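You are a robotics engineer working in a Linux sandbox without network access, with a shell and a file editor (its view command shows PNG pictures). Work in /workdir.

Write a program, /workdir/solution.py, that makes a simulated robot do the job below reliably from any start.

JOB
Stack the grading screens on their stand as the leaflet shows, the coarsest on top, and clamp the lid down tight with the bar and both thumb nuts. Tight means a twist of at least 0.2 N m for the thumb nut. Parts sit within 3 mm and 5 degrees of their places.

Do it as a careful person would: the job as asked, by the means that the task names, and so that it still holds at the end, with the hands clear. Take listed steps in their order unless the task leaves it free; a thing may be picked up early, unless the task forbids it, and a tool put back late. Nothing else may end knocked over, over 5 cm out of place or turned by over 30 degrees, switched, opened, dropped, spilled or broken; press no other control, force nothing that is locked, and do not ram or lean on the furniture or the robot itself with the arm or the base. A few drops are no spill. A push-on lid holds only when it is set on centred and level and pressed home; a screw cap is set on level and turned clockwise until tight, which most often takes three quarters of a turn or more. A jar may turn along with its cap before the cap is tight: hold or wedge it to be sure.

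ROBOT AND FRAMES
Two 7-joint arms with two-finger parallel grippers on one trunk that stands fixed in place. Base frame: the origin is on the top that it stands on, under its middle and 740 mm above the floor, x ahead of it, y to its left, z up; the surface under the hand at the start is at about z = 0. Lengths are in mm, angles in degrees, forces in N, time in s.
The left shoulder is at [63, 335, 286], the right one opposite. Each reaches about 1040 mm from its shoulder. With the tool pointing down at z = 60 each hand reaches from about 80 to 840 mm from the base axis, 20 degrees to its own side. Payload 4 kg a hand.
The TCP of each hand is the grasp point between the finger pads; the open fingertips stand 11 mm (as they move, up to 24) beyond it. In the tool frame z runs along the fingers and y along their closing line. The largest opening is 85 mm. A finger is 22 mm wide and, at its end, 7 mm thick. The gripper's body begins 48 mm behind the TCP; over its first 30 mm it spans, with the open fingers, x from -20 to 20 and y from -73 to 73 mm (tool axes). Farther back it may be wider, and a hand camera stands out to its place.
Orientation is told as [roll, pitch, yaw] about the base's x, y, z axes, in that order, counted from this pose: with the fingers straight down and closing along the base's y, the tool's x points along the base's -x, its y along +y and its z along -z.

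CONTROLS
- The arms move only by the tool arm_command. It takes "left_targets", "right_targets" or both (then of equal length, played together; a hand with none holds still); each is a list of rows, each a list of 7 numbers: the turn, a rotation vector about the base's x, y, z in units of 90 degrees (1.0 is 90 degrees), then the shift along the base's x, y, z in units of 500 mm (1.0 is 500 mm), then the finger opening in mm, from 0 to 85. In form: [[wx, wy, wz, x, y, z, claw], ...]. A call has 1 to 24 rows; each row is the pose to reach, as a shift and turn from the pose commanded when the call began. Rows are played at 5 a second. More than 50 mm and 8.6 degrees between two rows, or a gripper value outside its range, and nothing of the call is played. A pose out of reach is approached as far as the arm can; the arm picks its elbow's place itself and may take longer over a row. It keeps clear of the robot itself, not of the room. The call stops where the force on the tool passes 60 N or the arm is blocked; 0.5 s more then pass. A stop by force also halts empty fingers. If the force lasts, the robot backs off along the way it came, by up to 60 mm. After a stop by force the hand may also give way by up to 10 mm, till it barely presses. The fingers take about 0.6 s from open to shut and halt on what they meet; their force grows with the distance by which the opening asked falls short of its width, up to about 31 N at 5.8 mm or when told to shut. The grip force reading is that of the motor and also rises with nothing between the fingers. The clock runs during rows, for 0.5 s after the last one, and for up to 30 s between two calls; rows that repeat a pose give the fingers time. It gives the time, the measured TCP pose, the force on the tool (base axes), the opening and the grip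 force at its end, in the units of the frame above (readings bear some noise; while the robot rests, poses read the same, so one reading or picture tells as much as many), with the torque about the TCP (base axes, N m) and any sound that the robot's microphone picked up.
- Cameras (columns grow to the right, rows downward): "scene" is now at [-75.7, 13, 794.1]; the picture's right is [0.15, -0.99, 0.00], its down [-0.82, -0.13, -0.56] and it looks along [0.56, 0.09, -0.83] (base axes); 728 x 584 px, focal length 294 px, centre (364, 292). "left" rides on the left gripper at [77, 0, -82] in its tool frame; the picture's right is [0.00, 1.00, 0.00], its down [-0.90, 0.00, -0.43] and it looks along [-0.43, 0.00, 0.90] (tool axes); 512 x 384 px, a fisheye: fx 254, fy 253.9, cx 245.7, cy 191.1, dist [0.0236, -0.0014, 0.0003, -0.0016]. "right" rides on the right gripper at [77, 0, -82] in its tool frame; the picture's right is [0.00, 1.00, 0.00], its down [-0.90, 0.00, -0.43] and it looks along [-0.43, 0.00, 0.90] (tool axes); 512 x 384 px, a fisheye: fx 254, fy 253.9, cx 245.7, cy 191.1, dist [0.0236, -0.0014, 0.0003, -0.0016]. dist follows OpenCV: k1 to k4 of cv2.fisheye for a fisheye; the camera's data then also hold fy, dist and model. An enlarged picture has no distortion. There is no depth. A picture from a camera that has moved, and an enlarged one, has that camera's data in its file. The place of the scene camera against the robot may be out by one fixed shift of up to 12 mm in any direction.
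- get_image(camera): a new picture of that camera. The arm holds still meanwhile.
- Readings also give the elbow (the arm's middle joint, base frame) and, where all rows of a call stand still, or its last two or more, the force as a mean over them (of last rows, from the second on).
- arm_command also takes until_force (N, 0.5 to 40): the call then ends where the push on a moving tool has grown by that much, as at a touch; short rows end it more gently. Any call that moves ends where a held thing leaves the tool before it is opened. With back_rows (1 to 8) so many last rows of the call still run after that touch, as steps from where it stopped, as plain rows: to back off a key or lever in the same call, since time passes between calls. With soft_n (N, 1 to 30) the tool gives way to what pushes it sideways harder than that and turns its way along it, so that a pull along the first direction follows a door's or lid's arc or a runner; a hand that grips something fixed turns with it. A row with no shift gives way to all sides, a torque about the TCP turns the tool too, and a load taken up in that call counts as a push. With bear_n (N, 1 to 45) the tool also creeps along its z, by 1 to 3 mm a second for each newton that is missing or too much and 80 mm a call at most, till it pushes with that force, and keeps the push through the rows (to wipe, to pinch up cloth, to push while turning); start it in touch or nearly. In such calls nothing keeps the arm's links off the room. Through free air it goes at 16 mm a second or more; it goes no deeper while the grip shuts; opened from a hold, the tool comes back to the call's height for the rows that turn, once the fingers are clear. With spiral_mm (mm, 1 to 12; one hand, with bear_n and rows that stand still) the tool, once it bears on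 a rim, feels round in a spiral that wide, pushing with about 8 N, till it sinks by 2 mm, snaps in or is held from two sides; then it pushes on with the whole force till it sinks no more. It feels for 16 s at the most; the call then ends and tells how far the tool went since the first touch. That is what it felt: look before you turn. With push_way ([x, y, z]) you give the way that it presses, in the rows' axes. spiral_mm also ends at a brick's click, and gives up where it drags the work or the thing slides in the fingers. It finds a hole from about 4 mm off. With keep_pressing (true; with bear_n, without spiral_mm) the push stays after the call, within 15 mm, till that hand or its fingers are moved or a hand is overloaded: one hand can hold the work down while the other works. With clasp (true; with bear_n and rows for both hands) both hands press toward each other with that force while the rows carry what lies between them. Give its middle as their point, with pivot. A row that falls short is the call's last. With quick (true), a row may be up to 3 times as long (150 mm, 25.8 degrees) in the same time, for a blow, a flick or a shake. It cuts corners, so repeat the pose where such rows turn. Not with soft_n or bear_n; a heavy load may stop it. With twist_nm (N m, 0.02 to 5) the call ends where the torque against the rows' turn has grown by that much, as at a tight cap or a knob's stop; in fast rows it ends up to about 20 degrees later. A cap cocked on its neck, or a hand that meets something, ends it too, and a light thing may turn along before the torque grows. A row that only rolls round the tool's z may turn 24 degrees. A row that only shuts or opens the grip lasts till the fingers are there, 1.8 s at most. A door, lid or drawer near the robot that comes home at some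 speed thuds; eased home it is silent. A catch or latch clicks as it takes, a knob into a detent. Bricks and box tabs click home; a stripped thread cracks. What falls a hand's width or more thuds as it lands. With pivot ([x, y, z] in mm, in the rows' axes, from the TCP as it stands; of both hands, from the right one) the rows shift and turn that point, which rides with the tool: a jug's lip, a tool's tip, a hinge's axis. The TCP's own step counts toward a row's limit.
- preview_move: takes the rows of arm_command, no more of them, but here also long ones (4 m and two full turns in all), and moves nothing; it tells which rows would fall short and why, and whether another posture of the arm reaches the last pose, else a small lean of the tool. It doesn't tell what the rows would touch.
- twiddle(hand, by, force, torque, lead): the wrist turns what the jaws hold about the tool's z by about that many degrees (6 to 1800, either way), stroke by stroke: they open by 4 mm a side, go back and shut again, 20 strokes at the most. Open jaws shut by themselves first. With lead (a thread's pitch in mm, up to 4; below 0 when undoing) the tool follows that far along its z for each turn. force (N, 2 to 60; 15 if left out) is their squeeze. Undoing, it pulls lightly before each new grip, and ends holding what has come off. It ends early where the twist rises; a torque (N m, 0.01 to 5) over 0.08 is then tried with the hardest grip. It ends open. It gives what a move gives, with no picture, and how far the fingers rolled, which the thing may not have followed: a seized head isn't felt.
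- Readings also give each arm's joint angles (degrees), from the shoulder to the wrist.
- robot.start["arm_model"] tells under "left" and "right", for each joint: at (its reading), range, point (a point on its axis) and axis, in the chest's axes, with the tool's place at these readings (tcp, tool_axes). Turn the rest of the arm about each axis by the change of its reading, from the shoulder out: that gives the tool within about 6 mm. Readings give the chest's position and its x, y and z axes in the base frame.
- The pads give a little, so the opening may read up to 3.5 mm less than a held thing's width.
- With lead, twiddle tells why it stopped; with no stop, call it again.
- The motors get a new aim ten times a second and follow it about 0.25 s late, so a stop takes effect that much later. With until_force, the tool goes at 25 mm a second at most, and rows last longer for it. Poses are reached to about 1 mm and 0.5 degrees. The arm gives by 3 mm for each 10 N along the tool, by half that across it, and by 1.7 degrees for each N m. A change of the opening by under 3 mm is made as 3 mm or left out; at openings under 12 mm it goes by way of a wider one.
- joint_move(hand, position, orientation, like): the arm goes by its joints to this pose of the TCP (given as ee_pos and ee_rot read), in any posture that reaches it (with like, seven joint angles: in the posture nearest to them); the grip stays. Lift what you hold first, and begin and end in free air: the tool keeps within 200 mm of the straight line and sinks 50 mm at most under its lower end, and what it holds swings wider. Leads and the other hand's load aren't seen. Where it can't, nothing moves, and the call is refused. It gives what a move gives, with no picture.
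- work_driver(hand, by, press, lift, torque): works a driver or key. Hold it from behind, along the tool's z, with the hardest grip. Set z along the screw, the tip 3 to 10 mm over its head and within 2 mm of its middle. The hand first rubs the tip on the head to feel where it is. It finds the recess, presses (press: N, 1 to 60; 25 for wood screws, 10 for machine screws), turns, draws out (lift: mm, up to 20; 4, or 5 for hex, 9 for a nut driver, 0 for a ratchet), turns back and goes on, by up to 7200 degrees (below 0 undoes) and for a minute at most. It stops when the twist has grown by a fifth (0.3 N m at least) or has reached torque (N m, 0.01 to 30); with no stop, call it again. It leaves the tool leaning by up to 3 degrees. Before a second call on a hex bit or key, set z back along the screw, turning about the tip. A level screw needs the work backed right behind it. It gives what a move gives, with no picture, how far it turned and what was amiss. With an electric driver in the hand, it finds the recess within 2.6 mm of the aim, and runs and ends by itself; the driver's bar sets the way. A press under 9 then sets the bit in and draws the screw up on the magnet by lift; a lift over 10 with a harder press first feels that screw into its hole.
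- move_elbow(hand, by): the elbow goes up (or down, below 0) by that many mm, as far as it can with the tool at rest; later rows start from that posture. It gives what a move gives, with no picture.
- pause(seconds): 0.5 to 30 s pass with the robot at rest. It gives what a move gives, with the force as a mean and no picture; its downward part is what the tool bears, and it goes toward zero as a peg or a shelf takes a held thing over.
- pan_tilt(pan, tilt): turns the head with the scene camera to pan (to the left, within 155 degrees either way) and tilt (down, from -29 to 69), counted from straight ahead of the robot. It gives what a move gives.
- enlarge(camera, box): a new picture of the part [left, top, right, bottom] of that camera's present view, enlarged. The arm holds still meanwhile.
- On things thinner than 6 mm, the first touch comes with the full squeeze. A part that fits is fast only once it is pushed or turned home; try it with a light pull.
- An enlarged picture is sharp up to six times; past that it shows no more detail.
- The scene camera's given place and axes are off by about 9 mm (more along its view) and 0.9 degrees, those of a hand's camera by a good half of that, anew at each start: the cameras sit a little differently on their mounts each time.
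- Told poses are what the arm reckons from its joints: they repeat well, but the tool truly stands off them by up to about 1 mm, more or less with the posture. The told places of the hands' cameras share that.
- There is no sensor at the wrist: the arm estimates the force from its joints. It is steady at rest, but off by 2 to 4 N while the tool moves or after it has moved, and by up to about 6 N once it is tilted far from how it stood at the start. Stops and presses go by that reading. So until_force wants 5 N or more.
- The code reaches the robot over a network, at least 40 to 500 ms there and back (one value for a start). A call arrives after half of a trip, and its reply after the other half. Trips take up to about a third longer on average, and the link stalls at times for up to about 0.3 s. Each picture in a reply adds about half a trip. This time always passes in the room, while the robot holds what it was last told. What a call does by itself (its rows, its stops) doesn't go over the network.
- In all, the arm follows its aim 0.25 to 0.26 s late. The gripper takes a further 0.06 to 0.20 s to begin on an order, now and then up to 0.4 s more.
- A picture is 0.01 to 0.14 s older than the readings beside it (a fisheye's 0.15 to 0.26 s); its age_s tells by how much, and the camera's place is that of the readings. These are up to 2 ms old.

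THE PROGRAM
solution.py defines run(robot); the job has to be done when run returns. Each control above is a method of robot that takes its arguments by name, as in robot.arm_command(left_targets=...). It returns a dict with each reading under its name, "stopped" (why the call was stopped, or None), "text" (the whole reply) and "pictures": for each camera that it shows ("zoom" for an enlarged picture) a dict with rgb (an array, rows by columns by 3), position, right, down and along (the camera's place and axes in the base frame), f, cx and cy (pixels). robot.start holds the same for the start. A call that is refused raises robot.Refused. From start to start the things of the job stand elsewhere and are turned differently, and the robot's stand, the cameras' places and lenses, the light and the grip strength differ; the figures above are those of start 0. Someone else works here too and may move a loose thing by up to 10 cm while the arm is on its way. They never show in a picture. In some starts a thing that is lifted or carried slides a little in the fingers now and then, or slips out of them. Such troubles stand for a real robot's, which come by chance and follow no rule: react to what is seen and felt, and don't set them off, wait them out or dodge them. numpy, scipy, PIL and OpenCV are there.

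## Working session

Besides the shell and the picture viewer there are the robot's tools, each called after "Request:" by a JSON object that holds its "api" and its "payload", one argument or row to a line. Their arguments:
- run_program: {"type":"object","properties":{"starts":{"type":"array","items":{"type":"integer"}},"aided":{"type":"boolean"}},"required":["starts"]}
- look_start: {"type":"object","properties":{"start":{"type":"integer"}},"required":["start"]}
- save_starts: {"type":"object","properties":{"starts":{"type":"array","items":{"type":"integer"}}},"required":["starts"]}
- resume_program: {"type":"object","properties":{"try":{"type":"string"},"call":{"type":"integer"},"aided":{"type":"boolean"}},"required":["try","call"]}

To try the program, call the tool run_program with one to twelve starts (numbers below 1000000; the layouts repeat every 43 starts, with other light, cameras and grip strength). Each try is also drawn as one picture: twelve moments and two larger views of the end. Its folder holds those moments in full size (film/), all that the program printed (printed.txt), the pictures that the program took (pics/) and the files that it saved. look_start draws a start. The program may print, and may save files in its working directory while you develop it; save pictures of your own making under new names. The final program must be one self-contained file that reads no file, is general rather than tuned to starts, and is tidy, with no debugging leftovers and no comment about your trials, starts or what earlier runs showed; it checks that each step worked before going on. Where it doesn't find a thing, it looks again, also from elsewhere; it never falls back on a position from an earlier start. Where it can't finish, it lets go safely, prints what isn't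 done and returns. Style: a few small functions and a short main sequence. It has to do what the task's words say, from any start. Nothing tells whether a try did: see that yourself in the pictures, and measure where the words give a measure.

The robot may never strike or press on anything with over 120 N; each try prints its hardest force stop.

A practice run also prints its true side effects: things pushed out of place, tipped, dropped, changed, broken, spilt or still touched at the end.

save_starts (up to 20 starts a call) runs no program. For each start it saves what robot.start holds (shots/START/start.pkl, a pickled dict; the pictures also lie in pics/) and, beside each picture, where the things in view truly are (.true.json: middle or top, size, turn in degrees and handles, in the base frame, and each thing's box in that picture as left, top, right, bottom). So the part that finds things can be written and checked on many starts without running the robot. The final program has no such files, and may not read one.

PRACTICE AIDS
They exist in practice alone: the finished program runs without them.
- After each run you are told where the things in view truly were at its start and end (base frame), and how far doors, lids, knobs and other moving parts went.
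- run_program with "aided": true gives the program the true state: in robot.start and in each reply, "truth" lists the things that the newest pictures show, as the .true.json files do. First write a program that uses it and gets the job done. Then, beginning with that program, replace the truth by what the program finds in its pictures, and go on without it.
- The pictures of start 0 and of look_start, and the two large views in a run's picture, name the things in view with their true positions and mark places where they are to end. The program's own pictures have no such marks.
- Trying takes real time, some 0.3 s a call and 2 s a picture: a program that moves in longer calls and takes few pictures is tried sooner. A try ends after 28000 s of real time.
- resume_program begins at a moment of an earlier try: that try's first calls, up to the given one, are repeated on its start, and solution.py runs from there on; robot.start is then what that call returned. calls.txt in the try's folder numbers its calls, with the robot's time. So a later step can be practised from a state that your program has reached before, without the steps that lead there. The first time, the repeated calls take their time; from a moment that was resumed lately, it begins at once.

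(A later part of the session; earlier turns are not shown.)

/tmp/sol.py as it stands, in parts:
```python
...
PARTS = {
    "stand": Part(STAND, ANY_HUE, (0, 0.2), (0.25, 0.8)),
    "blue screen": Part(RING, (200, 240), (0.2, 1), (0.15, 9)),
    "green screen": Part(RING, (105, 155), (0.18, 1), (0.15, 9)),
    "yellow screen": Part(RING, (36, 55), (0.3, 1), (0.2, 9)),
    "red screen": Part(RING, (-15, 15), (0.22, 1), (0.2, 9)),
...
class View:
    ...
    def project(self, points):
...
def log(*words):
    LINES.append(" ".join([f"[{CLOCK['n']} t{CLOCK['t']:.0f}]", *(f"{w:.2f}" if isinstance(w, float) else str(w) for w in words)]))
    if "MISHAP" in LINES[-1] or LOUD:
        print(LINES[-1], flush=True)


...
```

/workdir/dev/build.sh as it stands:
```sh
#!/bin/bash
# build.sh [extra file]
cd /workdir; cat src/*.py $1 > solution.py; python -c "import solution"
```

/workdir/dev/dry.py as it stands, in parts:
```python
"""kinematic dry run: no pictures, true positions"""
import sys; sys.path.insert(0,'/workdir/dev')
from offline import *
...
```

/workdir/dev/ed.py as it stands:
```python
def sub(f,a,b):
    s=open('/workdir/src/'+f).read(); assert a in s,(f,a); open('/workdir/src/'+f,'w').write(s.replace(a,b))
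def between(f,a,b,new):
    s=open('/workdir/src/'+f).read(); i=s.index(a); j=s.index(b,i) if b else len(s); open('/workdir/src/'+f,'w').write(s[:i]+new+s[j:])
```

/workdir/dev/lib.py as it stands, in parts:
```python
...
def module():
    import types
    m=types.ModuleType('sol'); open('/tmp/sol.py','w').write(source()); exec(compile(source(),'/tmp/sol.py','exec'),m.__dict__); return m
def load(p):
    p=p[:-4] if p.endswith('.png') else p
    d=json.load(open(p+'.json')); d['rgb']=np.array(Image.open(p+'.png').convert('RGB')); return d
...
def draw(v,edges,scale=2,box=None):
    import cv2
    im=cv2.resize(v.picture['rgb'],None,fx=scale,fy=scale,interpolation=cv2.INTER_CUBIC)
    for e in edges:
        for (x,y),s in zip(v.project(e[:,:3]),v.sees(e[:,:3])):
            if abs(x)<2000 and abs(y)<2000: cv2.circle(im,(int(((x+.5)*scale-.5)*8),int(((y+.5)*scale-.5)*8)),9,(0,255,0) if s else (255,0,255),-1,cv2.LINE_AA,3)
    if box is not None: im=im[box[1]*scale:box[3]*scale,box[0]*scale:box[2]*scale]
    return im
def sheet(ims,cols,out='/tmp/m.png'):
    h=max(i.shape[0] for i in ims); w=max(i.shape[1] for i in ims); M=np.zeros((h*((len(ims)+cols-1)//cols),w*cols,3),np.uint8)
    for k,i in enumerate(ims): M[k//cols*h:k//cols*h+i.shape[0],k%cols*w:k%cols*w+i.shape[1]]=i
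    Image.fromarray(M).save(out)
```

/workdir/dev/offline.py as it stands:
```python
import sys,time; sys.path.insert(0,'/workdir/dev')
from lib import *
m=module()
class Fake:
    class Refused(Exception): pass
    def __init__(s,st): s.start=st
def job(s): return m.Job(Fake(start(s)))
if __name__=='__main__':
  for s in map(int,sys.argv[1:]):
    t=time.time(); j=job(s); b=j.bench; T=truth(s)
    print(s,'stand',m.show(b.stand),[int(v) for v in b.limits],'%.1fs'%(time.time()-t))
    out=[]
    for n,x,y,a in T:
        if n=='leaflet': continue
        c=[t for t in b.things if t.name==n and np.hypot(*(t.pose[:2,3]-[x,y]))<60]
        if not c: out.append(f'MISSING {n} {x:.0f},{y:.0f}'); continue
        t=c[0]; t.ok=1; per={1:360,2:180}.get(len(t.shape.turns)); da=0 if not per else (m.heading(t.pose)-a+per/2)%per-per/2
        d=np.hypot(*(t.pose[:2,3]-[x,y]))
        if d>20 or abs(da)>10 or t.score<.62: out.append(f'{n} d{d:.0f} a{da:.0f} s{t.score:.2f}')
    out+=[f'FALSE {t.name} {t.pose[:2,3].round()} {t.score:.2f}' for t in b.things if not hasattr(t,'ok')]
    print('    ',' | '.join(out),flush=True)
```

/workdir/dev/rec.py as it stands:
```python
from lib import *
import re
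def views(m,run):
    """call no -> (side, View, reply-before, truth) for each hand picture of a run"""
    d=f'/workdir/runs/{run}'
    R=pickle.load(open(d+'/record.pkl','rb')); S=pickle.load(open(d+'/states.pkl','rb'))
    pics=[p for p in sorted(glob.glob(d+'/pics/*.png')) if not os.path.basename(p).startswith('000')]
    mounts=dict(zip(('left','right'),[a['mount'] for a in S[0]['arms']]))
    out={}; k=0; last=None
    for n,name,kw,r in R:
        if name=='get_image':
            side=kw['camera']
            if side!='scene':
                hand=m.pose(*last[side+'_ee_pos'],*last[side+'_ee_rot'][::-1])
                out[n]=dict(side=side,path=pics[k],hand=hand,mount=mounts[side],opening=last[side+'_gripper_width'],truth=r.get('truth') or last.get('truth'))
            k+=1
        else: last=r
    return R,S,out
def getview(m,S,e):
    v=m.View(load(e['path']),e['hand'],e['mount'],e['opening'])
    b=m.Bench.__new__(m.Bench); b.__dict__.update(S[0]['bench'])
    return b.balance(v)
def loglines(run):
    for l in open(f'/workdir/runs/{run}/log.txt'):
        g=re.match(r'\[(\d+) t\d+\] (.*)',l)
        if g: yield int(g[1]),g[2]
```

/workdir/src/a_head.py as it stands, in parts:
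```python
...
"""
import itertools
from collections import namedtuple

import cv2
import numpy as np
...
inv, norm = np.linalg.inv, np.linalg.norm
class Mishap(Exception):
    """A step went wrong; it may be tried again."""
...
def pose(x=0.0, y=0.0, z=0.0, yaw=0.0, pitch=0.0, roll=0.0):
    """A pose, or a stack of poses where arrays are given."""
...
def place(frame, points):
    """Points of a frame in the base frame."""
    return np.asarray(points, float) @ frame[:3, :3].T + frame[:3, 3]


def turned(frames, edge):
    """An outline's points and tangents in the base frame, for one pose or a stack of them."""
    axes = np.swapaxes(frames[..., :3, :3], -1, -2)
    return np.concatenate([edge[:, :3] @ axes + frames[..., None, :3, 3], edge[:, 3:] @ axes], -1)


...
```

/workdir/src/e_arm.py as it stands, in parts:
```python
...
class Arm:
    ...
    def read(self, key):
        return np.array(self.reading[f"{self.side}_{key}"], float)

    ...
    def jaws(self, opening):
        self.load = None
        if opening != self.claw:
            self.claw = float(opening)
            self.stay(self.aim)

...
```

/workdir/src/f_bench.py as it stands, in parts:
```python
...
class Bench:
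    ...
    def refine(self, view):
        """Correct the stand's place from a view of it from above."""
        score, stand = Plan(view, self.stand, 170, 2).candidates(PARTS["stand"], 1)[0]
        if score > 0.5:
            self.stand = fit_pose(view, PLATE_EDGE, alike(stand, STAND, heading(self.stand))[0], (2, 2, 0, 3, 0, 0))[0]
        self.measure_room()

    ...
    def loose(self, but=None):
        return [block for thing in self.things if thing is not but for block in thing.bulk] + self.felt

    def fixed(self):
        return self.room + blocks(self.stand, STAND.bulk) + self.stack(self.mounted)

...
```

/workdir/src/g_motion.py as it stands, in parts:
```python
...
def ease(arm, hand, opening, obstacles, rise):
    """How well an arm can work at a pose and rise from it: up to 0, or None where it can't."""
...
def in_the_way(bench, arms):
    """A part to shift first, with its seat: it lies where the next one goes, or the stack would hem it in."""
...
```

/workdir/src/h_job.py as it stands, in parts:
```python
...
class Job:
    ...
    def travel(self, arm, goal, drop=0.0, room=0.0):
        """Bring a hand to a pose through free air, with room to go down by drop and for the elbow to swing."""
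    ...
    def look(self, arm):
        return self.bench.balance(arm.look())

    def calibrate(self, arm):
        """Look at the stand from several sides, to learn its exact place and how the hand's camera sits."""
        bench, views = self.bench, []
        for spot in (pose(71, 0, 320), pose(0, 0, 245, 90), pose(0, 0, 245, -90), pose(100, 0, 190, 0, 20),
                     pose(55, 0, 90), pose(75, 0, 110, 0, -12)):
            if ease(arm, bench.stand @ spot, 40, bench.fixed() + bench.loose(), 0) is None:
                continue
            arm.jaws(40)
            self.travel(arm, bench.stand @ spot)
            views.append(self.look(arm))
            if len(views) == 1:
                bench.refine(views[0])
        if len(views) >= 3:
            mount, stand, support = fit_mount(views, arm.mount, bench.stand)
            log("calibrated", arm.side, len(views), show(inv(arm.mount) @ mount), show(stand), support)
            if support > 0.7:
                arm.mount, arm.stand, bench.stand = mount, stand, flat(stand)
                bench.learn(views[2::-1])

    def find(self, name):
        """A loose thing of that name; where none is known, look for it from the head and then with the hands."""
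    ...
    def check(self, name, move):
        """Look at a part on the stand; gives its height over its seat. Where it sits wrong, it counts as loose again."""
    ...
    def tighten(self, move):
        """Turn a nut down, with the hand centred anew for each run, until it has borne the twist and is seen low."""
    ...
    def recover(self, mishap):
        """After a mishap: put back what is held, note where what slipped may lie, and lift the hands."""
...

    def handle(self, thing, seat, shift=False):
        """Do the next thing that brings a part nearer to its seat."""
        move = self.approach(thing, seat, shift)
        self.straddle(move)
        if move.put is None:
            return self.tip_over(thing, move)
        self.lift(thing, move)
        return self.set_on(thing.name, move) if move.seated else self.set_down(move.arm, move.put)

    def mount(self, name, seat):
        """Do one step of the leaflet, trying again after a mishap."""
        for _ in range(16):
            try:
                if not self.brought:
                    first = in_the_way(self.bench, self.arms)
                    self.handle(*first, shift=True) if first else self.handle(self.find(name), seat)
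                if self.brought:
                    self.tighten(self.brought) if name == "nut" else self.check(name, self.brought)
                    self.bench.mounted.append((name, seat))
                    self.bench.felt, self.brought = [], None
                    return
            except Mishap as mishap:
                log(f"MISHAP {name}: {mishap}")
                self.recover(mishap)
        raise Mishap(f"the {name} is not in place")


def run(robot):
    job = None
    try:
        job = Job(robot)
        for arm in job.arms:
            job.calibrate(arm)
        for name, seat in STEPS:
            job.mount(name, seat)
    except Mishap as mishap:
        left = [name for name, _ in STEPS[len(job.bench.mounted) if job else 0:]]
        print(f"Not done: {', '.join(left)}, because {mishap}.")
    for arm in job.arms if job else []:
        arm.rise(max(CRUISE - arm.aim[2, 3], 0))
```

```bash
cd /workdir; cat > /tmp/e.py <<'E'
import sys; sys.path.insert(0,'/workdir/dev')
from ed import *
sub('a_head.py','import itertools\nfrom collections import namedtuple\n','from collections import namedtuple\nfrom contextlib import suppress\n')
between('h_job.py','''            if ease(arm, bench.stand @ spot, 40''','''        if len(views) >= 3''','''            if ease(arm, bench.stand @ spot, 40, bench.fixed() + bench.loose(), 0) is None:
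                continue
            with suppress(Mishap):
                arm.jaws(40)
                self.travel(arm, bench.stand @ spot)
                views.append(self.look(arm))
                if len(views) == 1:
                    bench.refine(views[0])
''')
sub('h_job.py','''        for arm in job.arms:
            job.calibrate(arm)
''','''        for arm in job.arms * 2:
            if arm.stand is None:
                job.calibrate(arm)
''')
between('h_job.py','    def mount(','def run(','''    def advance(self, name, seat):
        """Do the next thing for a step of the leaflet; gives whether its part is then seen in place."""
        if not self.brought:
            first = in_the_way(self.bench, self.arms)
            self.handle(*first or (self.find(name), seat), shift=bool(first))
        if self.brought and name == "nut":
            self.tighten(self.brought)
        elif self.brought:
            self.check(name, self.brought)
        return bool(self.brought)

    def mount(self, name, seat):
        """Do one step of the leaflet, trying again after a mishap."""
        trouble = Mishap(f"the {name} could not be brought to the stand")
        for _ in range(16):
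            try:
                if self.advance(name, seat):
                    self.bench.mounted.append((name, seat))
                    self.bench.felt, self.brought = [], None
                    return
            except Mishap as mishap:
                log(f"MISHAP {name}: {mishap}")
                trouble = mishap
                self.recover(mishap)
        raise trouble


''')
sub('h_job.py','def handle(self, thing, seat, shift=False)','def handle(self, thing, seat, shift)')
E
python /tmp/e.py; grep -n itertools src/*.py; dev/build.sh; python dev/dry.py 0 3 12 2>&1 | tail -5 | cut -c1-200
cat > dev/sumup.py <<'E'
"""sumup.py RUNPREFIX: one line per try from its log"""
import sys,glob,re,os,pickle,numpy as np
for d in sorted(glob.glob(f'/workdir/runs/{sys.argv[1]}*'),key=lambda d:int(d.split('start')[-1])):
    if not os.path.exists(d+'/log.txt'): print(d,'no log'); continue
    L=open(d+'/log.txt').read().splitlines()
    body=[l.split('] ',1)[1] for l in L if '] ' in l]
    tight=[i for i,l in enumerate(body) if l.startswith('twiddle the twist')]
    downs=[float(l.split(') ')[1].split()[0]) for l in body if l.startswith('down')]
    sup=[float(l.split()[-2]) for l in body if l.startswith('inspect') and ' True (' in l]
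    chk=[np.hypot(*map(float,l.split('(')[1].split()[:2])) for l in body if l.startswith('check') and 'True' in l]
    ex=[w for w in ('spiral','TOPPLED','STOP arm_command stopped in row','HEARD') if any(w in l and 'left the tool' not in l for l in body)]
    shifts=len({l.split()[1] for l in body if re.match(r'take .* (left|right) False',l)})
    cal=[l.split()[-1] for l in body if l.startswith('calibrated')]
    print(os.path.basename(d),L[-1].split(']')[0]+']','cal',*cal,'tight',len(tight),'down',min(downs,default=0),max(downs,default=0),'insp',min(sup,default=0),'chk',round(max(chk,default=0),1),'shift',shifts,*ex)
E
python dev/sumup.py 018
```

```text
0 cpu10 t448 gap(10, '0r') self85 6bar:l SHIFT w-11 l10 | the nut meets no thread this way up | 7nut:l SHIFT w-12 l30 | FAILED FAIL at 7
3 cpu14 t378 gap(11, '2r') self122 2green:r w-14 l20 | the nut meets no thread this way up | 7nut:r SHIFT w-12 l30 | FAILED FAIL at 7
12 cpu12 t440 gap(9, '7r') self64 7nut:r w-13 l0 | the nut meets no thread this way up | 7nut:r SHIFT w-12 l30 | FAILED FAIL at 7
018_start3 [299 t1104] cal 0.94 tight 4 down -0.8 2.5 insp 0.74 chk 1.2 shift 1
018_start4 [456 t1180] cal 0.96 0.94 tight 1 down -1.1 2.0 insp 0.75 chk 1.2 shift 3 HEARD
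018_start5 [307 t960] cal 0.97 0.95 tight 4 down -0.9 2.1 insp 0.82 chk 1.3 shift 0
018_start6 [321 t989] cal 0.96 0.96 tight 4 down -1.1 2.5 insp 0.79 chk 1.1 shift 1
018_start7 [296 t994] cal 0.93 tight 3 down -1.3 1.7 insp 0.58 chk 1.4 shift 2
018_start8 [348 t1092] cal 0.95 0.95 tight 3 down -0.5 2.0 insp 0.79 chk 1.0 shift 2
018_start9 [312 t1029] cal 0.97 0.95 tight 3 down -0.7 2.3 insp 0.83 chk 1.3 shift 0
018_start10 [327 t1084] cal 0.96 0.97 tight 3 down -0.9 2.3 insp 0.58 chk 1.2 shift 1
018_start11 [321 t1034] cal 0.93 0.96 tight 3 down -1.1 2.1 insp 0.74 chk 1.1 shift 1
018_start12 [433 t1098] cal 0.97 0.96 tight 2 down -1.2 2.3 insp 0.41 chk 1.0 shift 1 HEARD
018_start13 [320 t1010] cal 0.95 0.96 tight 4 down -0.8 2.4 insp 0.58 chk 2.1 shift 0
018_start14 [337 t1074] cal 0.96 0.95 tight 3 down -0.8 2.4 insp 0.82 chk 1.2 shift 2
```

```bash
cd /workdir; cat dev/dry.py | head -90
```

```text
"""kinematic dry run: no pictures, true positions"""
import sys; sys.path.insert(0,'/workdir/dev')
from offline import *
from scipy.spatial.transform import Rotation as Rot
class Kin:
    class Refused(Exception): pass
    def __init__(s,st):
        s.start=st; s.r={k:v for k,v in st.items() if k!='pictures'}; s.t=0; s.n=0; s.gap=(99,''); s.self=999
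    def put(s,a,P,q):
        sd=a.side; s.r=dict(s.r); s.r[sd+'_ee_pos']=P[:3,3].tolist(); s.r[sd+'_ee_rot']=Rot.from_matrix(P[:3,:3]).as_euler('xyz',degrees=True).tolist(); s.r[sd+'_joint angles']=list(q); s.r['stopped']=None; s.n+=1
        o=s.arms[a is s.arms[0]]; s.self=min(s.self,m.gap_between(a.balls(q),o.balls(o.joints)))
        return s.r
    def joint_move(s,hand,position,orientation,like):
        a=s.arms[hand=='right']; s.t+=1+np.abs(np.array(like)-a.joints).max()/25
        for balls in m.sweep(a,[a.joints,np.array(like)]):
            g=m.clearance(balls,s.bench.fixed()+s.bench.loose())
            if g<s.gap[0]: s.gap=(round(g),f'{len(s.bench.mounted)}{hand[0]}')
        return s.put(a,m.pose(*position,*orientation[::-1]),np.array(like))
    def arm_command(s,**k):
        a=s.arms['right_targets' in k]; rows=k[a.side+'_targets']; row=np.array(rows[-1]); P=a.hand; s.t+=0.8+0.2*len(rows)
        P[:3,3]+=row[3:6]*500; P[:3,:3]=Rot.from_rotvec(row[:3]*90,degrees=True).as_matrix()@P[:3,:3]
        q=a.solve(P) if np.abs(row[:6]).max()>1e-9 else a.joints
        if q is None: s.notes.append('UNREACH'+str(len(s.bench.mounted))); q=a.joints
        r=s.put(a,P,q); r[a.side+'_gripper_width']=row[6] if row[6] else s.width; return r
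    def pause(s,seconds): return s.r
m.Arm.twist=lambda s,by,tq: s.jaws(48)
class Dry(m.Job):
    def find(s,name):
        if s.bench.next_of(name) is None: raise RuntimeError('FAIL lost %s'%name)
        return s.bench.next_of(name)
    def look(s,arm): return None
    def inspect(s,arm,thing): pass
    def measure_hold(s,arm): return arm.load.held
    def check(s,*a): pass
    def tighten(s,move): pass
    def lift(s,thing,move):
        s.robot.width=move.grip.width; lean=np.degrees(np.arccos(min(1,move.take[2,2])))
        if not move.seated or move.worth<-10: s.robot.notes.append(f"{len(s.bench.mounted)}{thing.name.split()[0]}:{move.arm.side[0]} {'' if move.seated else 'SHIFT '}w{move.worth:.0f} l{lean:.0f}"+(' rim' if move.grip.width<5 else ''))
        super().lift(thing,move)
    def recover(s,e):
        if str(e) not in s.robot.notes: s.robot.notes.append(str(e))
        s.fails+=1
        if s.fails>1: raise RuntimeError('FAIL at %d'%len(s.bench.mounted))
        super().recover(e)
BASE={}
def setup(s,things=None):
    if s not in BASE:
        j=job(s); b=j.bench
        for v in b.views[1:]:
            if m.Plan(v,b.stand,170,2).candidates(m.PARTS['stand'],1)[0][0]>0.6: b.refine(v)
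        b.things=[m.Thing(n,m.pose(x,y,0,a),1) for n,x,y,a in truth(s) if n!='leaflet']; b.measure_room(); BASE[s]=b,list(b.things)
    b,T=BASE[s]; R=Kin(start(s)); j=Dry.__new__(Dry); j.robot=R; j.arms=R.arms=[m.Arm(R,'left'),m.Arm(R,'right')]; j.bench=R.bench=b; R.notes=[]; j.fails=0; j.brought=None
    b.mounted=[]; b.felt=[]; b.things=things(b) if things else [m.Thing(t.name,t.pose,1) for t in T]
    return j
def play(j):
    b=j.bench; t0=time.time(); R=j.robot; m.log=lambda *a:0
    m.fit_mount=lambda v,mt,st:(mt,st,1); b.refine=b.learn=lambda v:0; ok=True
    try:
        for a in j.arms: j.calibrate(a)
        for name,seat in m.STEPS: j.mount(name,seat)
    except (m.Mishap,RuntimeError) as e: R.notes.append('FAILED '+str(e)); ok=False
    return ok,f"cpu{time.time()-t0:.0f} t{R.t:.0f} gap{R.gap} self{R.self:.0f} "+' | '.join(R.notes)
if __name__=='__main__':
    for s in map(int,sys.argv[1:]): print(s,play(setup(s))[1],flush=True)
```

Request:
{"api": "run_program", "payload": {
  "starts": [0,1,2,15,16,17,18,19,47,55,49,50],
  "aided": true
}}

```text
start 0: the program ran to its end; ended at 1092 s after 327 calls; force stops 0; side effects: none; picture: runs/023_start0/film.png
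truly, at the start (base frame, mm): catch pan middle [454.0, -210.0, 16.0], turned -90.0 degrees; blue grading screen middle [175.0, 154.0, 16.0], turned -38.0 degrees; green grading screen middle [230.0, -327.0, 16.0], turned 34.0 degrees; yellow grading screen middle [484.0, 148.0, 16.0], turned 12.0 degrees; red grading screen middle [196.0, -110.0, 16.0], turned 151.0 degrees; screen lid middle [244.0, 337.0, 12.0], turned -163.0 degrees; clamp bar middle [479.0, -45.0, 7.0], turned 92.0 degrees; thumb nut middle [354.0, 248.0, 7.0], turned 69.0 degrees; thumb nut middle [442.0, -401.0, 7.0], turned 24.0 degrees; grading leaflet middle [640.0, -250.0, 133.0], turned -90.0 degrees
truly, at the end (base frame, mm): catch pan middle [329.0, -10.0, 32.0], turned -90.0 degrees; blue grading screen middle [330.0, -10.0, 58.0], turned -90.0 degrees; green grading screen middle [329.0, -10.0, 84.0], turned -90.0 degrees; yellow grading screen middle [329.0, -10.0, 110.0], turned -90.0 degrees; red grading screen middle [329.0, -10.0, 136.0], turned -90.0 degrees; screen lid middle [346.0, -9.0, 158.0], turned -117.0 degrees; clamp bar middle [346.0, -11.0, 177.0], turned -90.0 degrees; thumb nut middle [346.0, 64.0, 191.0], turned -18.0 degrees; thumb nut middle [346.0, -84.0, 191.0], turned -11.0 degrees; grading leaflet middle [640.0, -250.0, 133.0], turned -90.0 degrees; scrap tray middle [306.0, 490.0, 11.0], turned -90.0 degrees

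start 1: the program ran to its end; ended at 1112 s after 323 calls; force stops 0; side effects: none; picture: runs/023_start1/film.png
truly, at the start (base frame, mm): catch pan middle [458.0, -221.0, 16.0], turned -93.0 degrees; blue grading screen middle [319.0, 195.0, 16.0], turned 66.0 degrees; green grading screen middle [302.0, -377.0, 16.0], turned 95.0 degrees; yellow grading screen middle [642.0, 70.0, 16.0], turned -137.0 degrees; red grading screen middle [219.0, -195.0, 16.0], turned 62.0 degrees; screen lid middle [311.0, 350.0, 12.0], turned -175.0 degrees; clamp bar middle [171.0, 28.0, 7.0], turned -47.0 degrees; thumb nut middle [450.0, 125.0, 7.0], turned -28.0 degrees; thumb nut middle [423.0, -314.0, 7.0], turned 44.0 degrees; grading leaflet middle [640.0, -250.0, 133.0], turned -90.0 degrees
truly, at the end (base frame, mm): catch pan middle [328.0, -10.0, 32.0], turned -90.0 degrees; blue grading screen middle [328.0, -10.0, 58.0], turned -90.0 degrees; green grading screen middle [328.0, -10.0, 84.0], turned -90.0 degrees; yellow grading screen middle [329.0, -10.0, 110.0], turned -90.0 degrees; red grading screen middle [330.0, -10.0, 136.0], turned -90.0 degrees; screen lid middle [346.0, -10.0, 158.0], turned -144.0 degrees; clamp bar middle [346.0, -9.0, 177.0], turned -90.0 degrees; thumb nut middle [346.0, 64.0, 191.0], turned 97.0 degrees; thumb nut middle [346.0, -84.0, 191.0], turned 176.0 degrees; grading leaflet middle [640.0, -250.0, 133.0], turned -90.0 degrees; scrap tray middle [306.0, 490.0, 11.0], turned -90.0 degrees
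[197 t501] MISHAP bar: the fingers missed the bar

start 2: the program ran to its end; ended at 923 s after 292 calls; force stops 0; side effects: none; picture: runs/023_start2/film.png
truly, at the start (base frame, mm): catch pan middle [746.0, -395.0, 16.0], turned -52.0 degrees; blue grading screen middle [340.0, -367.0, 16.0], turned 141.0 degrees; green grading screen middle [638.0, -679.0, 16.0], turned 14.0 degrees; yellow grading screen middle [443.0, -71.0, 16.0], turned 0.0 degrees; red grading screen middle [466.0, -532.0, 16.0], turned -131.0 degrees; screen lid middle [208.0, -190.0, 12.0], turned -53.0 degrees; clamp bar middle [634.0, -168.0, 7.0], turned 26.0 degrees; thumb nut middle [339.0, 31.0, 7.0], turned -160.0 degrees; thumb nut middle [873.0, -498.0, 7.0], turned 133.0 degrees
truly, at the end (base frame, mm): catch pan middle [523.0, -340.0, 32.0], turned -44.0 degrees; blue grading screen middle [523.0, -340.0, 58.0], turned -45.0 degrees; green grading screen middle [522.0, -341.0, 84.0], turned -45.0 degrees; yellow grading screen middle [522.0, -341.0, 110.0], turned -45.0 degrees; red grading screen middle [522.0, -341.0, 136.0], turned -45.0 degrees; screen lid middle [535.0, -328.0, 158.0], turned -23.0 degrees; clamp bar middle [535.0, -328.0, 177.0], turned 135.0 degrees; thumb nut middle [587.0, -380.0, 191.0], turned -168.0 degrees; thumb nut middle [482.0, -276.0, 191.0], turned 164.0 degrees; grading leaflet middle [912.0, -290.0, 133.0], turned -45.0 degrees

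start 15: the program ran to its end; ended at 1031 s after 308 calls; force stops 0; side effects: none; picture: runs/023_start15/film.png
truly, at the start (base frame, mm): catch pan middle [745.0, -379.0, 16.0], turned -45.0 degrees; blue grading screen middle [340.0, -390.0, 16.0], turned -108.0 degrees; green grading screen middle [647.0, -660.0, 16.0], turned 93.0 degrees; yellow grading screen middle [513.0, -2.0, 16.0], turned -59.0 degrees; red grading screen middle [469.0, -506.0, 16.0], turned 131.0 degrees; screen lid middle [272.0, -123.0, 12.0], turned 129.0 degrees; clamp bar middle [595.0, -218.0, 7.0], turned 151.0 degrees; thumb nut middle [261.0, -288.0, 7.0], turned 13.0 degrees; thumb nut middle [815.0, -557.0, 7.0], turned -5.0 degrees
truly, at the end (base frame, mm): catch pan middle [522.0, -341.0, 32.0], turned -45.0 degrees; blue grading screen middle [522.0, -341.0, 58.0], turned -45.0 degrees; green grading screen middle [522.0, -341.0, 84.0], turned -45.0 degrees; yellow grading screen middle [522.0, -341.0, 110.0], turned -45.0 degrees; red grading screen middle [523.0, -341.0, 136.0], turned -45.0 degrees; screen lid middle [535.0, -329.0, 158.0], turned 159.0 degrees; clamp bar middle [534.0, -328.0, 177.0], turned 135.0 degrees; thumb nut middle [482.0, -276.0, 191.0], turned 8.0 degrees; thumb nut middle [587.0, -380.0, 191.0], turned -43.0 degrees; worn cone burr middle [365.0, 266.0, 11.0], turned -45.0 degrees; worn ring burr middle [407.0, 223.0, 11.0], turned -45.0 degrees; grinder leaflet middle [169.0, 452.0, 133.0], turned -45.0 degrees; grading leaflet middle [912.0, -290.0, 133.0], turned -45.0 degrees; hopper lid middle [167.0, 209.0, 14.0], turned -45.0 degrees

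start 16: the program ran to its end; ended at 1033 s after 331 calls; force stops 0; side effects: none; picture: runs/023_start16/film.png
truly, at the start (base frame, mm): catch pan middle [406.0, -209.0, 16.0], turned 127.0 degrees; blue grading screen middle [294.0, 175.0, 16.0], turned -90.0 degrees; green grading screen middle [217.0, -343.0, 16.0], turned 63.0 degrees; yellow grading screen middle [584.0, 239.0, 16.0], turned 132.0 degrees; red grading screen middle [185.0, 26.0, 16.0], turned 171.0 degrees; screen lid middle [383.0, 301.0, 12.0], turned -89.0 degrees; clamp bar middle [483.0, 38.0, 7.0], turned -86.0 degrees; thumb nut middle [114.0, 231.0, 7.0], turned -177.0 degrees; thumb nut middle [241.0, -188.0, 7.0], turned 30.0 degrees; grading leaflet middle [623.0, -246.0, 133.0], turned -89.0 degrees
truly, at the end (base frame, mm): catch pan middle [329.0, -10.0, 32.0], turned -90.0 degrees; blue grading screen middle [329.0, -10.0, 58.0], turned -90.0 degrees; green grading screen middle [329.0, -10.0, 84.0], turned -90.0 degrees; yellow grading screen middle [329.0, -11.0, 110.0], turned -90.0 degrees; red grading screen middle [329.0, -10.0, 136.0], turned -90.0 degrees; screen lid middle [346.0, -10.0, 158.0], turned -59.0 degrees; clamp bar middle [345.0, -10.0, 177.0], turned -90.0 degrees; thumb nut middle [346.0, -84.0, 191.0], turned -167.0 degrees; thumb nut middle [346.0, 64.0, 191.0], turned -57.0 degrees; grading leaflet middle [623.0, -246.0, 133.0], turned -89.0 degrees

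start 17: the program ran to its end; ended at 1158 s after 384 calls; force stops 0; side effects: none; picture: runs/023_start17/film.png
truly, at the start (base frame, mm): catch pan middle [442.0, -269.0, 16.0], turned -76.0 degrees; blue grading screen middle [255.0, 189.0, 16.0], turned 113.0 degrees; green grading screen middle [219.0, 6.0, 16.0], turned 152.0 degrees; yellow grading screen middle [559.0, 195.0, 16.0], turned -106.0 degrees; red grading screen middle [258.0, -239.0, 16.0], turned -155.0 degrees; screen lid middle [243.0, 350.0, 12.0], turned 78.0 degrees; clamp bar middle [478.0, -41.0, 7.0], turned -88.0 degrees; thumb nut middle [414.0, 254.0, 7.0], turned 87.0 degrees; thumb nut middle [370.0, -453.0, 7.0], turned 69.0 degrees; grading leaflet middle [643.0, -254.0, 133.0], turned -92.0 degrees
truly, at the end (base frame, mm): catch pan middle [329.0, -10.0, 32.0], turned -90.0 degrees; blue grading screen middle [329.0, -9.0, 58.0], turned -90.0 degrees; green grading screen middle [328.0, -10.0, 84.0], turned -90.0 degrees; yellow grading screen middle [329.0, -10.0, 110.0], turned -90.0 degrees; red grading screen middle [328.0, -10.0, 136.0], turned -90.0 degrees; screen lid middle [346.0, -10.0, 158.0], turned -177.0 degrees; clamp bar middle [346.0, -10.0, 177.0], turned -91.0 degrees; thumb nut middle [346.0, -84.0, 191.0], turned 22.0 degrees; thumb nut middle [346.0, 64.0, 191.0], turned -34.0 degrees; grading leaflet middle [643.0, -254.0, 133.0], turned -92.0 degrees
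[139 t342] MISHAP yellow screen: the yellow screen slipped out of the fingers
[238 t525] MISHAP bar: the bar slipped out of the fingers
[251 t553] MISHAP bar: the bar slipped out of the fingers

start 18: the program ran to its end; ended at 992 s after 302 calls; force stops 0; side effects: none; picture: runs/023_start18/film.png
truly, at the start (base frame, mm): catch pan middle [826.0, -546.0, 16.0], turned 53.0 degrees; blue grading screen middle [310.0, -403.0, 16.0], turned 70.0 degrees; green grading screen middle [575.0, -712.0, 16.0], turned -45.0 degrees; yellow grading screen middle [548.0, 29.0, 16.0], turned 157.0 degrees; red grading screen middle [660.0, -483.0, 16.0], turned -36.0 degrees; screen lid middle [211.0, -178.0, 12.0], turned -108.0 degrees; clamp bar middle [596.0, -128.0, 7.0], turned -116.0 degrees; thumb nut middle [384.0, -202.0, 7.0], turned -42.0 degrees; thumb nut middle [482.0, -464.0, 7.0], turned 102.0 degrees
truly, at the end (base frame, mm): catch pan middle [522.0, -340.0, 32.0], turned -45.0 degrees; blue grading screen middle [522.0, -341.0, 58.0], turned -45.0 degrees; green grading screen middle [522.0, -341.0, 84.0], turned -45.0 degrees; yellow grading screen middle [522.0, -341.0, 110.0], turned -45.0 degrees; red grading screen middle [522.0, -340.0, 136.0], turned -45.0 degrees; screen lid middle [534.0, -328.0, 158.0], turned -137.0 degrees; clamp bar middle [535.0, -329.0, 177.0], turned 135.0 degrees; thumb nut middle [587.0, -380.0, 191.0], turned 11.0 degrees; thumb nut middle [482.0, -276.0, 191.0], turned -165.0 degrees; grading leaflet middle [904.0, -302.0, 133.0], turned -45.0 degrees

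start 19: the program ran to its end; ended at 1029 s after 346 calls; force stops 0; side effects: none; picture: runs/023_start19/film.png
truly, at the start (base frame, mm): catch pan middle [454.0, -186.0, 16.0], turned -84.0 degrees; blue grading screen middle [175.0, 144.0, 16.0], turned 167.0 degrees; green grading screen middle [291.0, -370.0, 16.0], turned -45.0 degrees; yellow grading screen middle [597.0, 86.0, 16.0], turned 105.0 degrees; red grading screen middle [227.0, -163.0, 16.0], turned 122.0 degrees; screen lid middle [323.0, 321.0, 12.0], turned 101.0 degrees; clamp bar middle [481.0, -10.0, 7.0], turned -90.0 degrees; thumb nut middle [435.0, -22.0, 7.0], turned 166.0 degrees; thumb nut middle [452.0, -291.0, 7.0], turned -15.0 degrees
truly, at the end (base frame, mm): catch pan middle [329.0, -10.0, 32.0], turned -90.0 degrees; blue grading screen middle [329.0, -10.0, 58.0], turned -90.0 degrees; green grading screen middle [329.0, -10.0, 84.0], turned -90.0 degrees; yellow grading screen middle [329.0, -10.0, 110.0], turned -90.0 degrees; red grading screen middle [329.0, -10.0, 136.0], turned -90.0 degrees; screen lid middle [346.0, -10.0, 158.0], turned 161.0 degrees; clamp bar middle [346.0, -10.0, 177.0], turned -90.0 degrees; thumb nut middle [346.0, 64.0, 191.0], turned -100.0 degrees; thumb nut middle [346.0, -84.0, 191.0], turned -39.0 degrees; grading leaflet middle [645.0, -242.0, 133.0], turned -89.0 degrees; scrap tray middle [306.0, 490.0, 11.0], turned -90.0 degrees
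[136 t313] MISHAP yellow screen: the yellow screen slipped out of the fingers
[294 t764] MISHAP nut: the nut slipped out of the fingers

start 47: the program ran to its end; ended at 1118 s after 321 calls; force stops 0; side effects: none; picture: runs/023_start47/film.png
truly, at the start (base frame, mm): catch pan middle [409.0, -225.0, 16.0], turned -100.0 degrees; blue grading screen middle [456.0, 206.0, 16.0], turned 153.0 degrees; green grading screen middle [217.0, -361.0, 16.0], turned -179.0 degrees; yellow grading screen middle [464.0, 15.0, 16.0], turned -12.0 degrees; red grading screen middle [157.0, -123.0, 16.0], turned -158.0 degrees; screen lid middle [213.0, 106.0, 12.0], turned -61.0 degrees; clamp bar middle [636.0, 116.0, 7.0], turned -108.0 degrees; thumb nut middle [211.0, 283.0, 7.0], turned 155.0 degrees; thumb nut middle [358.0, -402.0, 7.0], turned -166.0 degrees
truly, at the end (base frame, mm): catch pan middle [328.0, -10.0, 32.0], turned -90.0 degrees; blue grading screen middle [328.0, -10.0, 58.0], turned -90.0 degrees; green grading screen middle [329.0, -10.0, 84.0], turned -90.0 degrees; yellow grading screen middle [328.0, -10.0, 110.0], turned -90.0 degrees; red grading screen middle [328.0, -10.0, 136.0], turned -90.0 degrees; screen lid middle [346.0, -10.0, 158.0], turned 59.0 degrees; clamp bar middle [346.0, -10.0, 177.0], turned -90.0 degrees; thumb nut middle [346.0, -84.0, 191.0], turned -136.0 degrees; thumb nut middle [346.0, 64.0, 191.0], turned -149.0 degrees; grading leaflet middle [640.0, -250.0, 133.0], turned -90.0 degrees

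start 55: the program ran to its end; ended at 977 s after 307 calls; force stops 0; side effects: none; picture: runs/023_start55/film.png
truly, at the start (base frame, mm): catch pan middle [403.0, -396.0, 16.0], turned -108.0 degrees; blue grading screen middle [173.0, -46.0, 16.0], turned 78.0 degrees; green grading screen middle [346.0, -564.0, 16.0], turned 109.0 degrees; yellow grading screen middle [497.0, 0.0, 16.0], turned 174.0 degrees; red grading screen middle [226.0, -391.0, 16.0], turned 166.0 degrees; screen lid middle [301.0, 137.0, 12.0], turned 161.0 degrees; clamp bar middle [511.0, -157.0, 7.0], turned 36.0 degrees; thumb nut middle [387.0, -77.0, 7.0], turned 89.0 degrees; thumb nut middle [157.0, -561.0, 7.0], turned 85.0 degrees; grading leaflet middle [640.0, -450.0, 133.0], turned -90.0 degrees
truly, at the end (base frame, mm): catch pan middle [328.0, -210.0, 32.0], turned -90.0 degrees; blue grading screen middle [329.0, -211.0, 58.0], turned -90.0 degrees; green grading screen middle [329.0, -211.0, 84.0], turned -90.0 degrees; yellow grading screen middle [329.0, -210.0, 110.0], turned -90.0 degrees; red grading screen middle [328.0, -211.0, 136.0], turned -90.0 degrees; screen lid middle [345.0, -210.0, 158.0], turned -124.0 degrees; clamp bar middle [346.0, -209.0, 177.0], turned 90.0 degrees; thumb nut middle [346.0, -136.0, 191.0], turned -21.0 degrees; thumb nut middle [346.0, -284.0, 191.0], turned 139.0 degrees; grading leaflet middle [640.0, -450.0, 133.0], turned -90.0 degrees
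[171 t382] MISHAP lid: the lid isn't where it was

start 49: the program ran to its end; ended at 914 s after 307 calls; force stops 0; side effects: none; picture: runs/023_start49/film.png
truly, at the start (base frame, mm): catch pan middle [170.0, -30.0, 16.0], turned -91.0 degrees; blue grading screen middle [253.0, 204.0, 16.0], turned -99.0 degrees; green grading screen middle [373.0, -310.0, 16.0], turned -80.0 degrees; yellow grading screen middle [513.0, 197.0, 16.0], turned -91.0 degrees; red grading screen middle [259.0, -165.0, 16.0], turned -78.0 degrees; screen lid middle [239.0, 337.0, 12.0], turned 177.0 degrees; clamp bar middle [538.0, 44.0, 7.0], turned -175.0 degrees; thumb nut middle [140.0, 57.0, 7.0], turned -41.0 degrees; thumb nut middle [419.0, -150.0, 7.0], turned 170.0 degrees; grading leaflet middle [631.0, -240.0, 133.0], turned -91.0 degrees
truly, at the end (base frame, mm): catch pan middle [329.0, -10.0, 32.0], turned -90.0 degrees; blue grading screen middle [329.0, -10.0, 58.0], turned -90.0 degrees; green grading screen middle [329.0, -10.0, 84.0], turned -90.0 degrees; yellow grading screen middle [329.0, -10.0, 110.0], turned -90.0 degrees; red grading screen middle [328.0, -10.0, 136.0], turned -90.0 degrees; screen lid middle [346.0, -10.0, 158.0], turned -82.0 degrees; clamp bar middle [346.0, -10.0, 177.0], turned 90.0 degrees; thumb nut middle [346.0, -84.0, 191.0], turned -47.0 degrees; thumb nut middle [346.0, 64.0, 191.0], turned -153.0 degrees; grading leaflet middle [631.0, -240.0, 133.0], turned -91.0 degrees; scrap tray middle [306.0, 490.0, 11.0], turned -90.0 degrees

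start 50: the program ran to its end; ended at 924 s after 300 calls; force stops 0; side effects: none; picture: runs/023_start50/film.png
truly, at the start (base frame, mm): catch pan middle [736.0, -379.0, 16.0], turned -116.0 degrees; blue grading screen middle [421.0, -57.0, 16.0], turned -102.0 degrees; green grading screen middle [642.0, -710.0, 16.0], turned -8.0 degrees; yellow grading screen middle [429.0, -382.0, 16.0], turned 69.0 degrees; red grading screen middle [544.0, -549.0, 16.0], turned 95.0 degrees; screen lid middle [319.0, -254.0, 12.0], turned -49.0 degrees; clamp bar middle [598.0, -111.0, 7.0], turned -169.0 degrees; thumb nut middle [480.0, -193.0, 7.0], turned -133.0 degrees; thumb nut middle [909.0, -506.0, 7.0], turned -148.0 degrees; worn ring burr middle [407.0, 223.0, 11.0], turned -45.0 degrees
truly, at the end (base frame, mm): catch pan middle [522.0, -340.0, 32.0], turned -45.0 degrees; blue grading screen middle [522.0, -341.0, 58.0], turned -44.0 degrees; green grading screen middle [523.0, -340.0, 84.0], turned -44.0 degrees; yellow grading screen middle [522.0, -340.0, 110.0], turned -45.0 degrees; red grading screen middle [522.0, -341.0, 136.0], turned -46.0 degrees; screen lid middle [535.0, -328.0, 158.0], turned -19.0 degrees; clamp bar middle [534.0, -328.0, 177.0], turned -45.0 degrees; thumb nut middle [482.0, -276.0, 191.0], turned 138.0 degrees; thumb nut middle [587.0, -380.0, 191.0], turned -111.0 degrees; grading leaflet middle [912.0, -290.0, 133.0], turned -45.0 degrees
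```

```bash
cd /workdir; python dev/sumup.py 023; cat > dev/slips.py <<'E'
import glob,pickle,numpy as np,sys
for d in sorted(glob.glob(f'/workdir/runs/{sys.argv[1]}*')):
    try: R=pickle.load(open(d+'/record.pkl','rb'))
    except: continue
    L=[l for l in open(d+'/log.txt') if 'slipped' in l]
    for l in L:
        n=int(l[1:].split()[0]); r=[x for x in R if x[0]==n][0]; name=l.split('the ')[1].split(' slipped')[0].split()[0]
        side='left' if 'left' in (r[2].get('hand') or '') else None
        pre=[x for x in R if x[0]<n and 'left_ee_pos' in x[3]][-1]
        mv={s:np.subtract(r[3][s+'_ee_pos'],pre[3][s+'_ee_pos']) for s in('left','right')}; s=max(mv,key=lambda s:np.linalg.norm(mv[s]))
        def T(x): 
            c=[t for t in x[3].get('truth',[]) if name in t['name'] and 'hopper' not in t['name']]
            return min(c,key=lambda t:np.linalg.norm(np.subtract(t['centre'],r[3][s+'_ee_pos']))) if c else None
        a=T(pre); b=[T(x) for x in R if n<x[0]<=n+8 and T(x)]
        print(d.split('/')[-1],n,name,r[1],'rose',mv[s].round(),'->',b and a and (np.subtract(b[-1]['centre'],a['centre']),b[-1]['tilt'],round(b[-1]['yaw']-a['yaw'])))
E
python dev/slips.py 018;  python dev/slips.py 023; grep -B3 -A6 MISHAP runs/023_start55/log.txt | cut -c1-180
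```

```text
023_start0 [323 t1087] cal 0.96 0.97 tight 3 down -1.3 2.1 insp 0.81 chk 1.6 shift 1
023_start1 [319 t1106] cal 0.95 0.97 tight 2 down -1.0 2.2 insp 0.58 chk 1.2 shift 0
023_start2 [288 t918] cal 0.96 tight 4 down -1.0 2.3 insp 0.74 chk 1.3 shift 1
023_start15 [304 t1025] cal 0.96 tight 4 down -0.9 2.3 insp 0.78 chk 1.2 shift 1
023_start16 [327 t1028] cal 0.97 0.95 tight 2 down -0.9 0.8 insp 0.86 chk 0.8 shift 1
023_start17 [380 t1153] cal 0.97 0.95 tight 3 down -0.8 1.8 insp 0.83 chk 0.8 shift 3
023_start18 [298 t987] cal 0.94 tight 4 down -0.7 2.5 insp 0.62 chk 1.1 shift 2
023_start19 [342 t1025] cal 0.96 0.94 tight 4 down -1.0 2.3 insp 0.87 chk 1.0 shift 1
023_start47 [317 t1112] cal 0.96 0.95 tight 2 down -1.1 2.2 insp 0.83 chk 1.3 shift 1
023_start49 [303 t910] cal 0.96 0.94 tight 3 down -1.4 2.0 insp 0.55 chk 0.7 shift 0
023_start50 [296 t920] cal 0.95 tight 3 down -0.8 2.3 insp 0.65 chk 1.4 shift 2
023_start55 [303 t972] cal 0.96 0.97 tight 4 down -0.9 2.1 insp 0.45 chk 1.0 shift 1
018_start10 267 nut arm_command rose [ 0.  0. 66.] -> (array([4., 3., 0.]), 0, -3)
018_start12 118 yellow arm_command rose [-0. -0. 60.] -> (array([2., 4., 0.]), 0, -1)
018_start12 307 nut arm_command rose [ 0.  0. 43.] -> (array([  4., -17.,   0.]), 90, 185)
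018_start13 180 lid arm_command rose [-0.  1. 55.] -> (array([1., 2., 0.]), 0, 4)
018_start4 92 blue arm_command rose [-0.  0. 81.] -> (array([ 8., 13.,  0.]), 0, -2)
018_start4 148 yellow arm_command rose [ 0.  1. 52.] -> (array([0., 0., 0.]), 0, 1)
018_start5 218 nut arm_command rose [-1.  0. 79.] -> (array([ 1., -1.,  0.]), 0, -9)
018_start6 198 bar arm_command rose [-1.  0. 51.] -> (array([0., 1., 0.]), 0, 5)
018_start9 173 lid arm_command rose [ 0. -1. 62.] -> (array([3., 3., 0.]), 0, 0)
023_start17 139 yellow arm_command rose [ 0.  0. 75.] -> (array([-8., -3.,  0.]), 0, 5)
023_start17 238 bar arm_command rose [ 0.  0. 80.] -> (array([-17.,  20.,   0.]), 0, -18)
023_start17 251 bar arm_command rose [-0.  1. 66.] -> (array([-1.,  6.,  0.]), 0, 1)
023_start19 136 yellow arm_command rose [ 1.  1. 46.] -> (array([ 3., -2.,  0.]), 0, 1)
023_start19 294 nut arm_command rose [-0. -0. 68.] -> (array([-2.,  2.,  0.]), 0, 23)
[164 t367] STEP 5 lid
[164 t367] take lid right True -2.00 (301.0 135.0 33.9 | 135.0 0.0 0.0) (346.0 -210.3 178.3 | -149.9 -0.0 -0.0)
[171 t382] inspect lid True (302.6 134.6 -0.0 | -0.0 0.0 -0.0) 0.88 0.45 False
[171 t382] MISHAP lid: the lid isn't where it was
[172 t382] take lid right True -2.00 (297.9 140.7 33.9 | 135.0 0.0 0.0) (346.0 -210.3 178.3 | -149.9 -0.0 -0.0)
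[175 t389] inspect lid True (304.0 134.8 0.0 | -0.0 0.0 0.0) 0.87 0.60 False
[178 t396] gripped 44.10 (-0.2 0.4 -0.0 | -0.1 0.1 0.0)
[183 t409] hold (2.7 -0.1 -2.6 | -0.0 0.0 -0.1) 0.81
[187 t414] hold (0.1 0.1 -0.2 | 0.0 -0.7 -0.0) 0.87
[189 t418] down (0.4 0.2 -0.9 | 0.1 -0.3 0.0) -0.90 [-1.7 -0.1  2. ]
```

```bash
cd /workdir; cat > /tmp/a.py <<'E'
import sys; sys.path.insert(0,'/workdir/dev')
from rec import *
m=module(); ims=[]
for run in ('023_start55','023_start49','023_start1'):
    R,S,V=views(m,run)
    for n,l in loglines(run):
        if l.startswith('inspect') and float(l.split()[-2])<0.6:
            e=V[n]; v=getview(m,S,e); name=l.split(' True')[0][8:]; p=list(map(float,l.split('(')[1].split(')')[0].replace('|','').split())); w=m.pose(*p)
            print(run,n,l); c=v.project(w[:3,3]).round().astype(int); box=(max(c[0]-90,0),max(c[1]-90,0),c[0]+90,c[1]+90)
            v.picture['rgb']=np.uint8(255*(v.picture['rgb']/255.)**0.6)
            ims.append(draw(v,[m.turned(w,m.PARTS[name].shape.outline)],3,box))
sheet(ims,3)
E
python /tmp/a.py
```

```text
023_start55 171 inspect lid True (302.6 134.6 -0.0 | -0.0 0.0 -0.0) 0.88 0.45 False
023_start49 169 inspect lid True (238.8 336.8 -0.0 | 0.0 -0.0 -0.0) 0.88 0.55 False
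023_start1 170 inspect lid True (311.2 349.1 -0.0 | 0.0 -0.0 -0.0) 0.84 0.58 False
```

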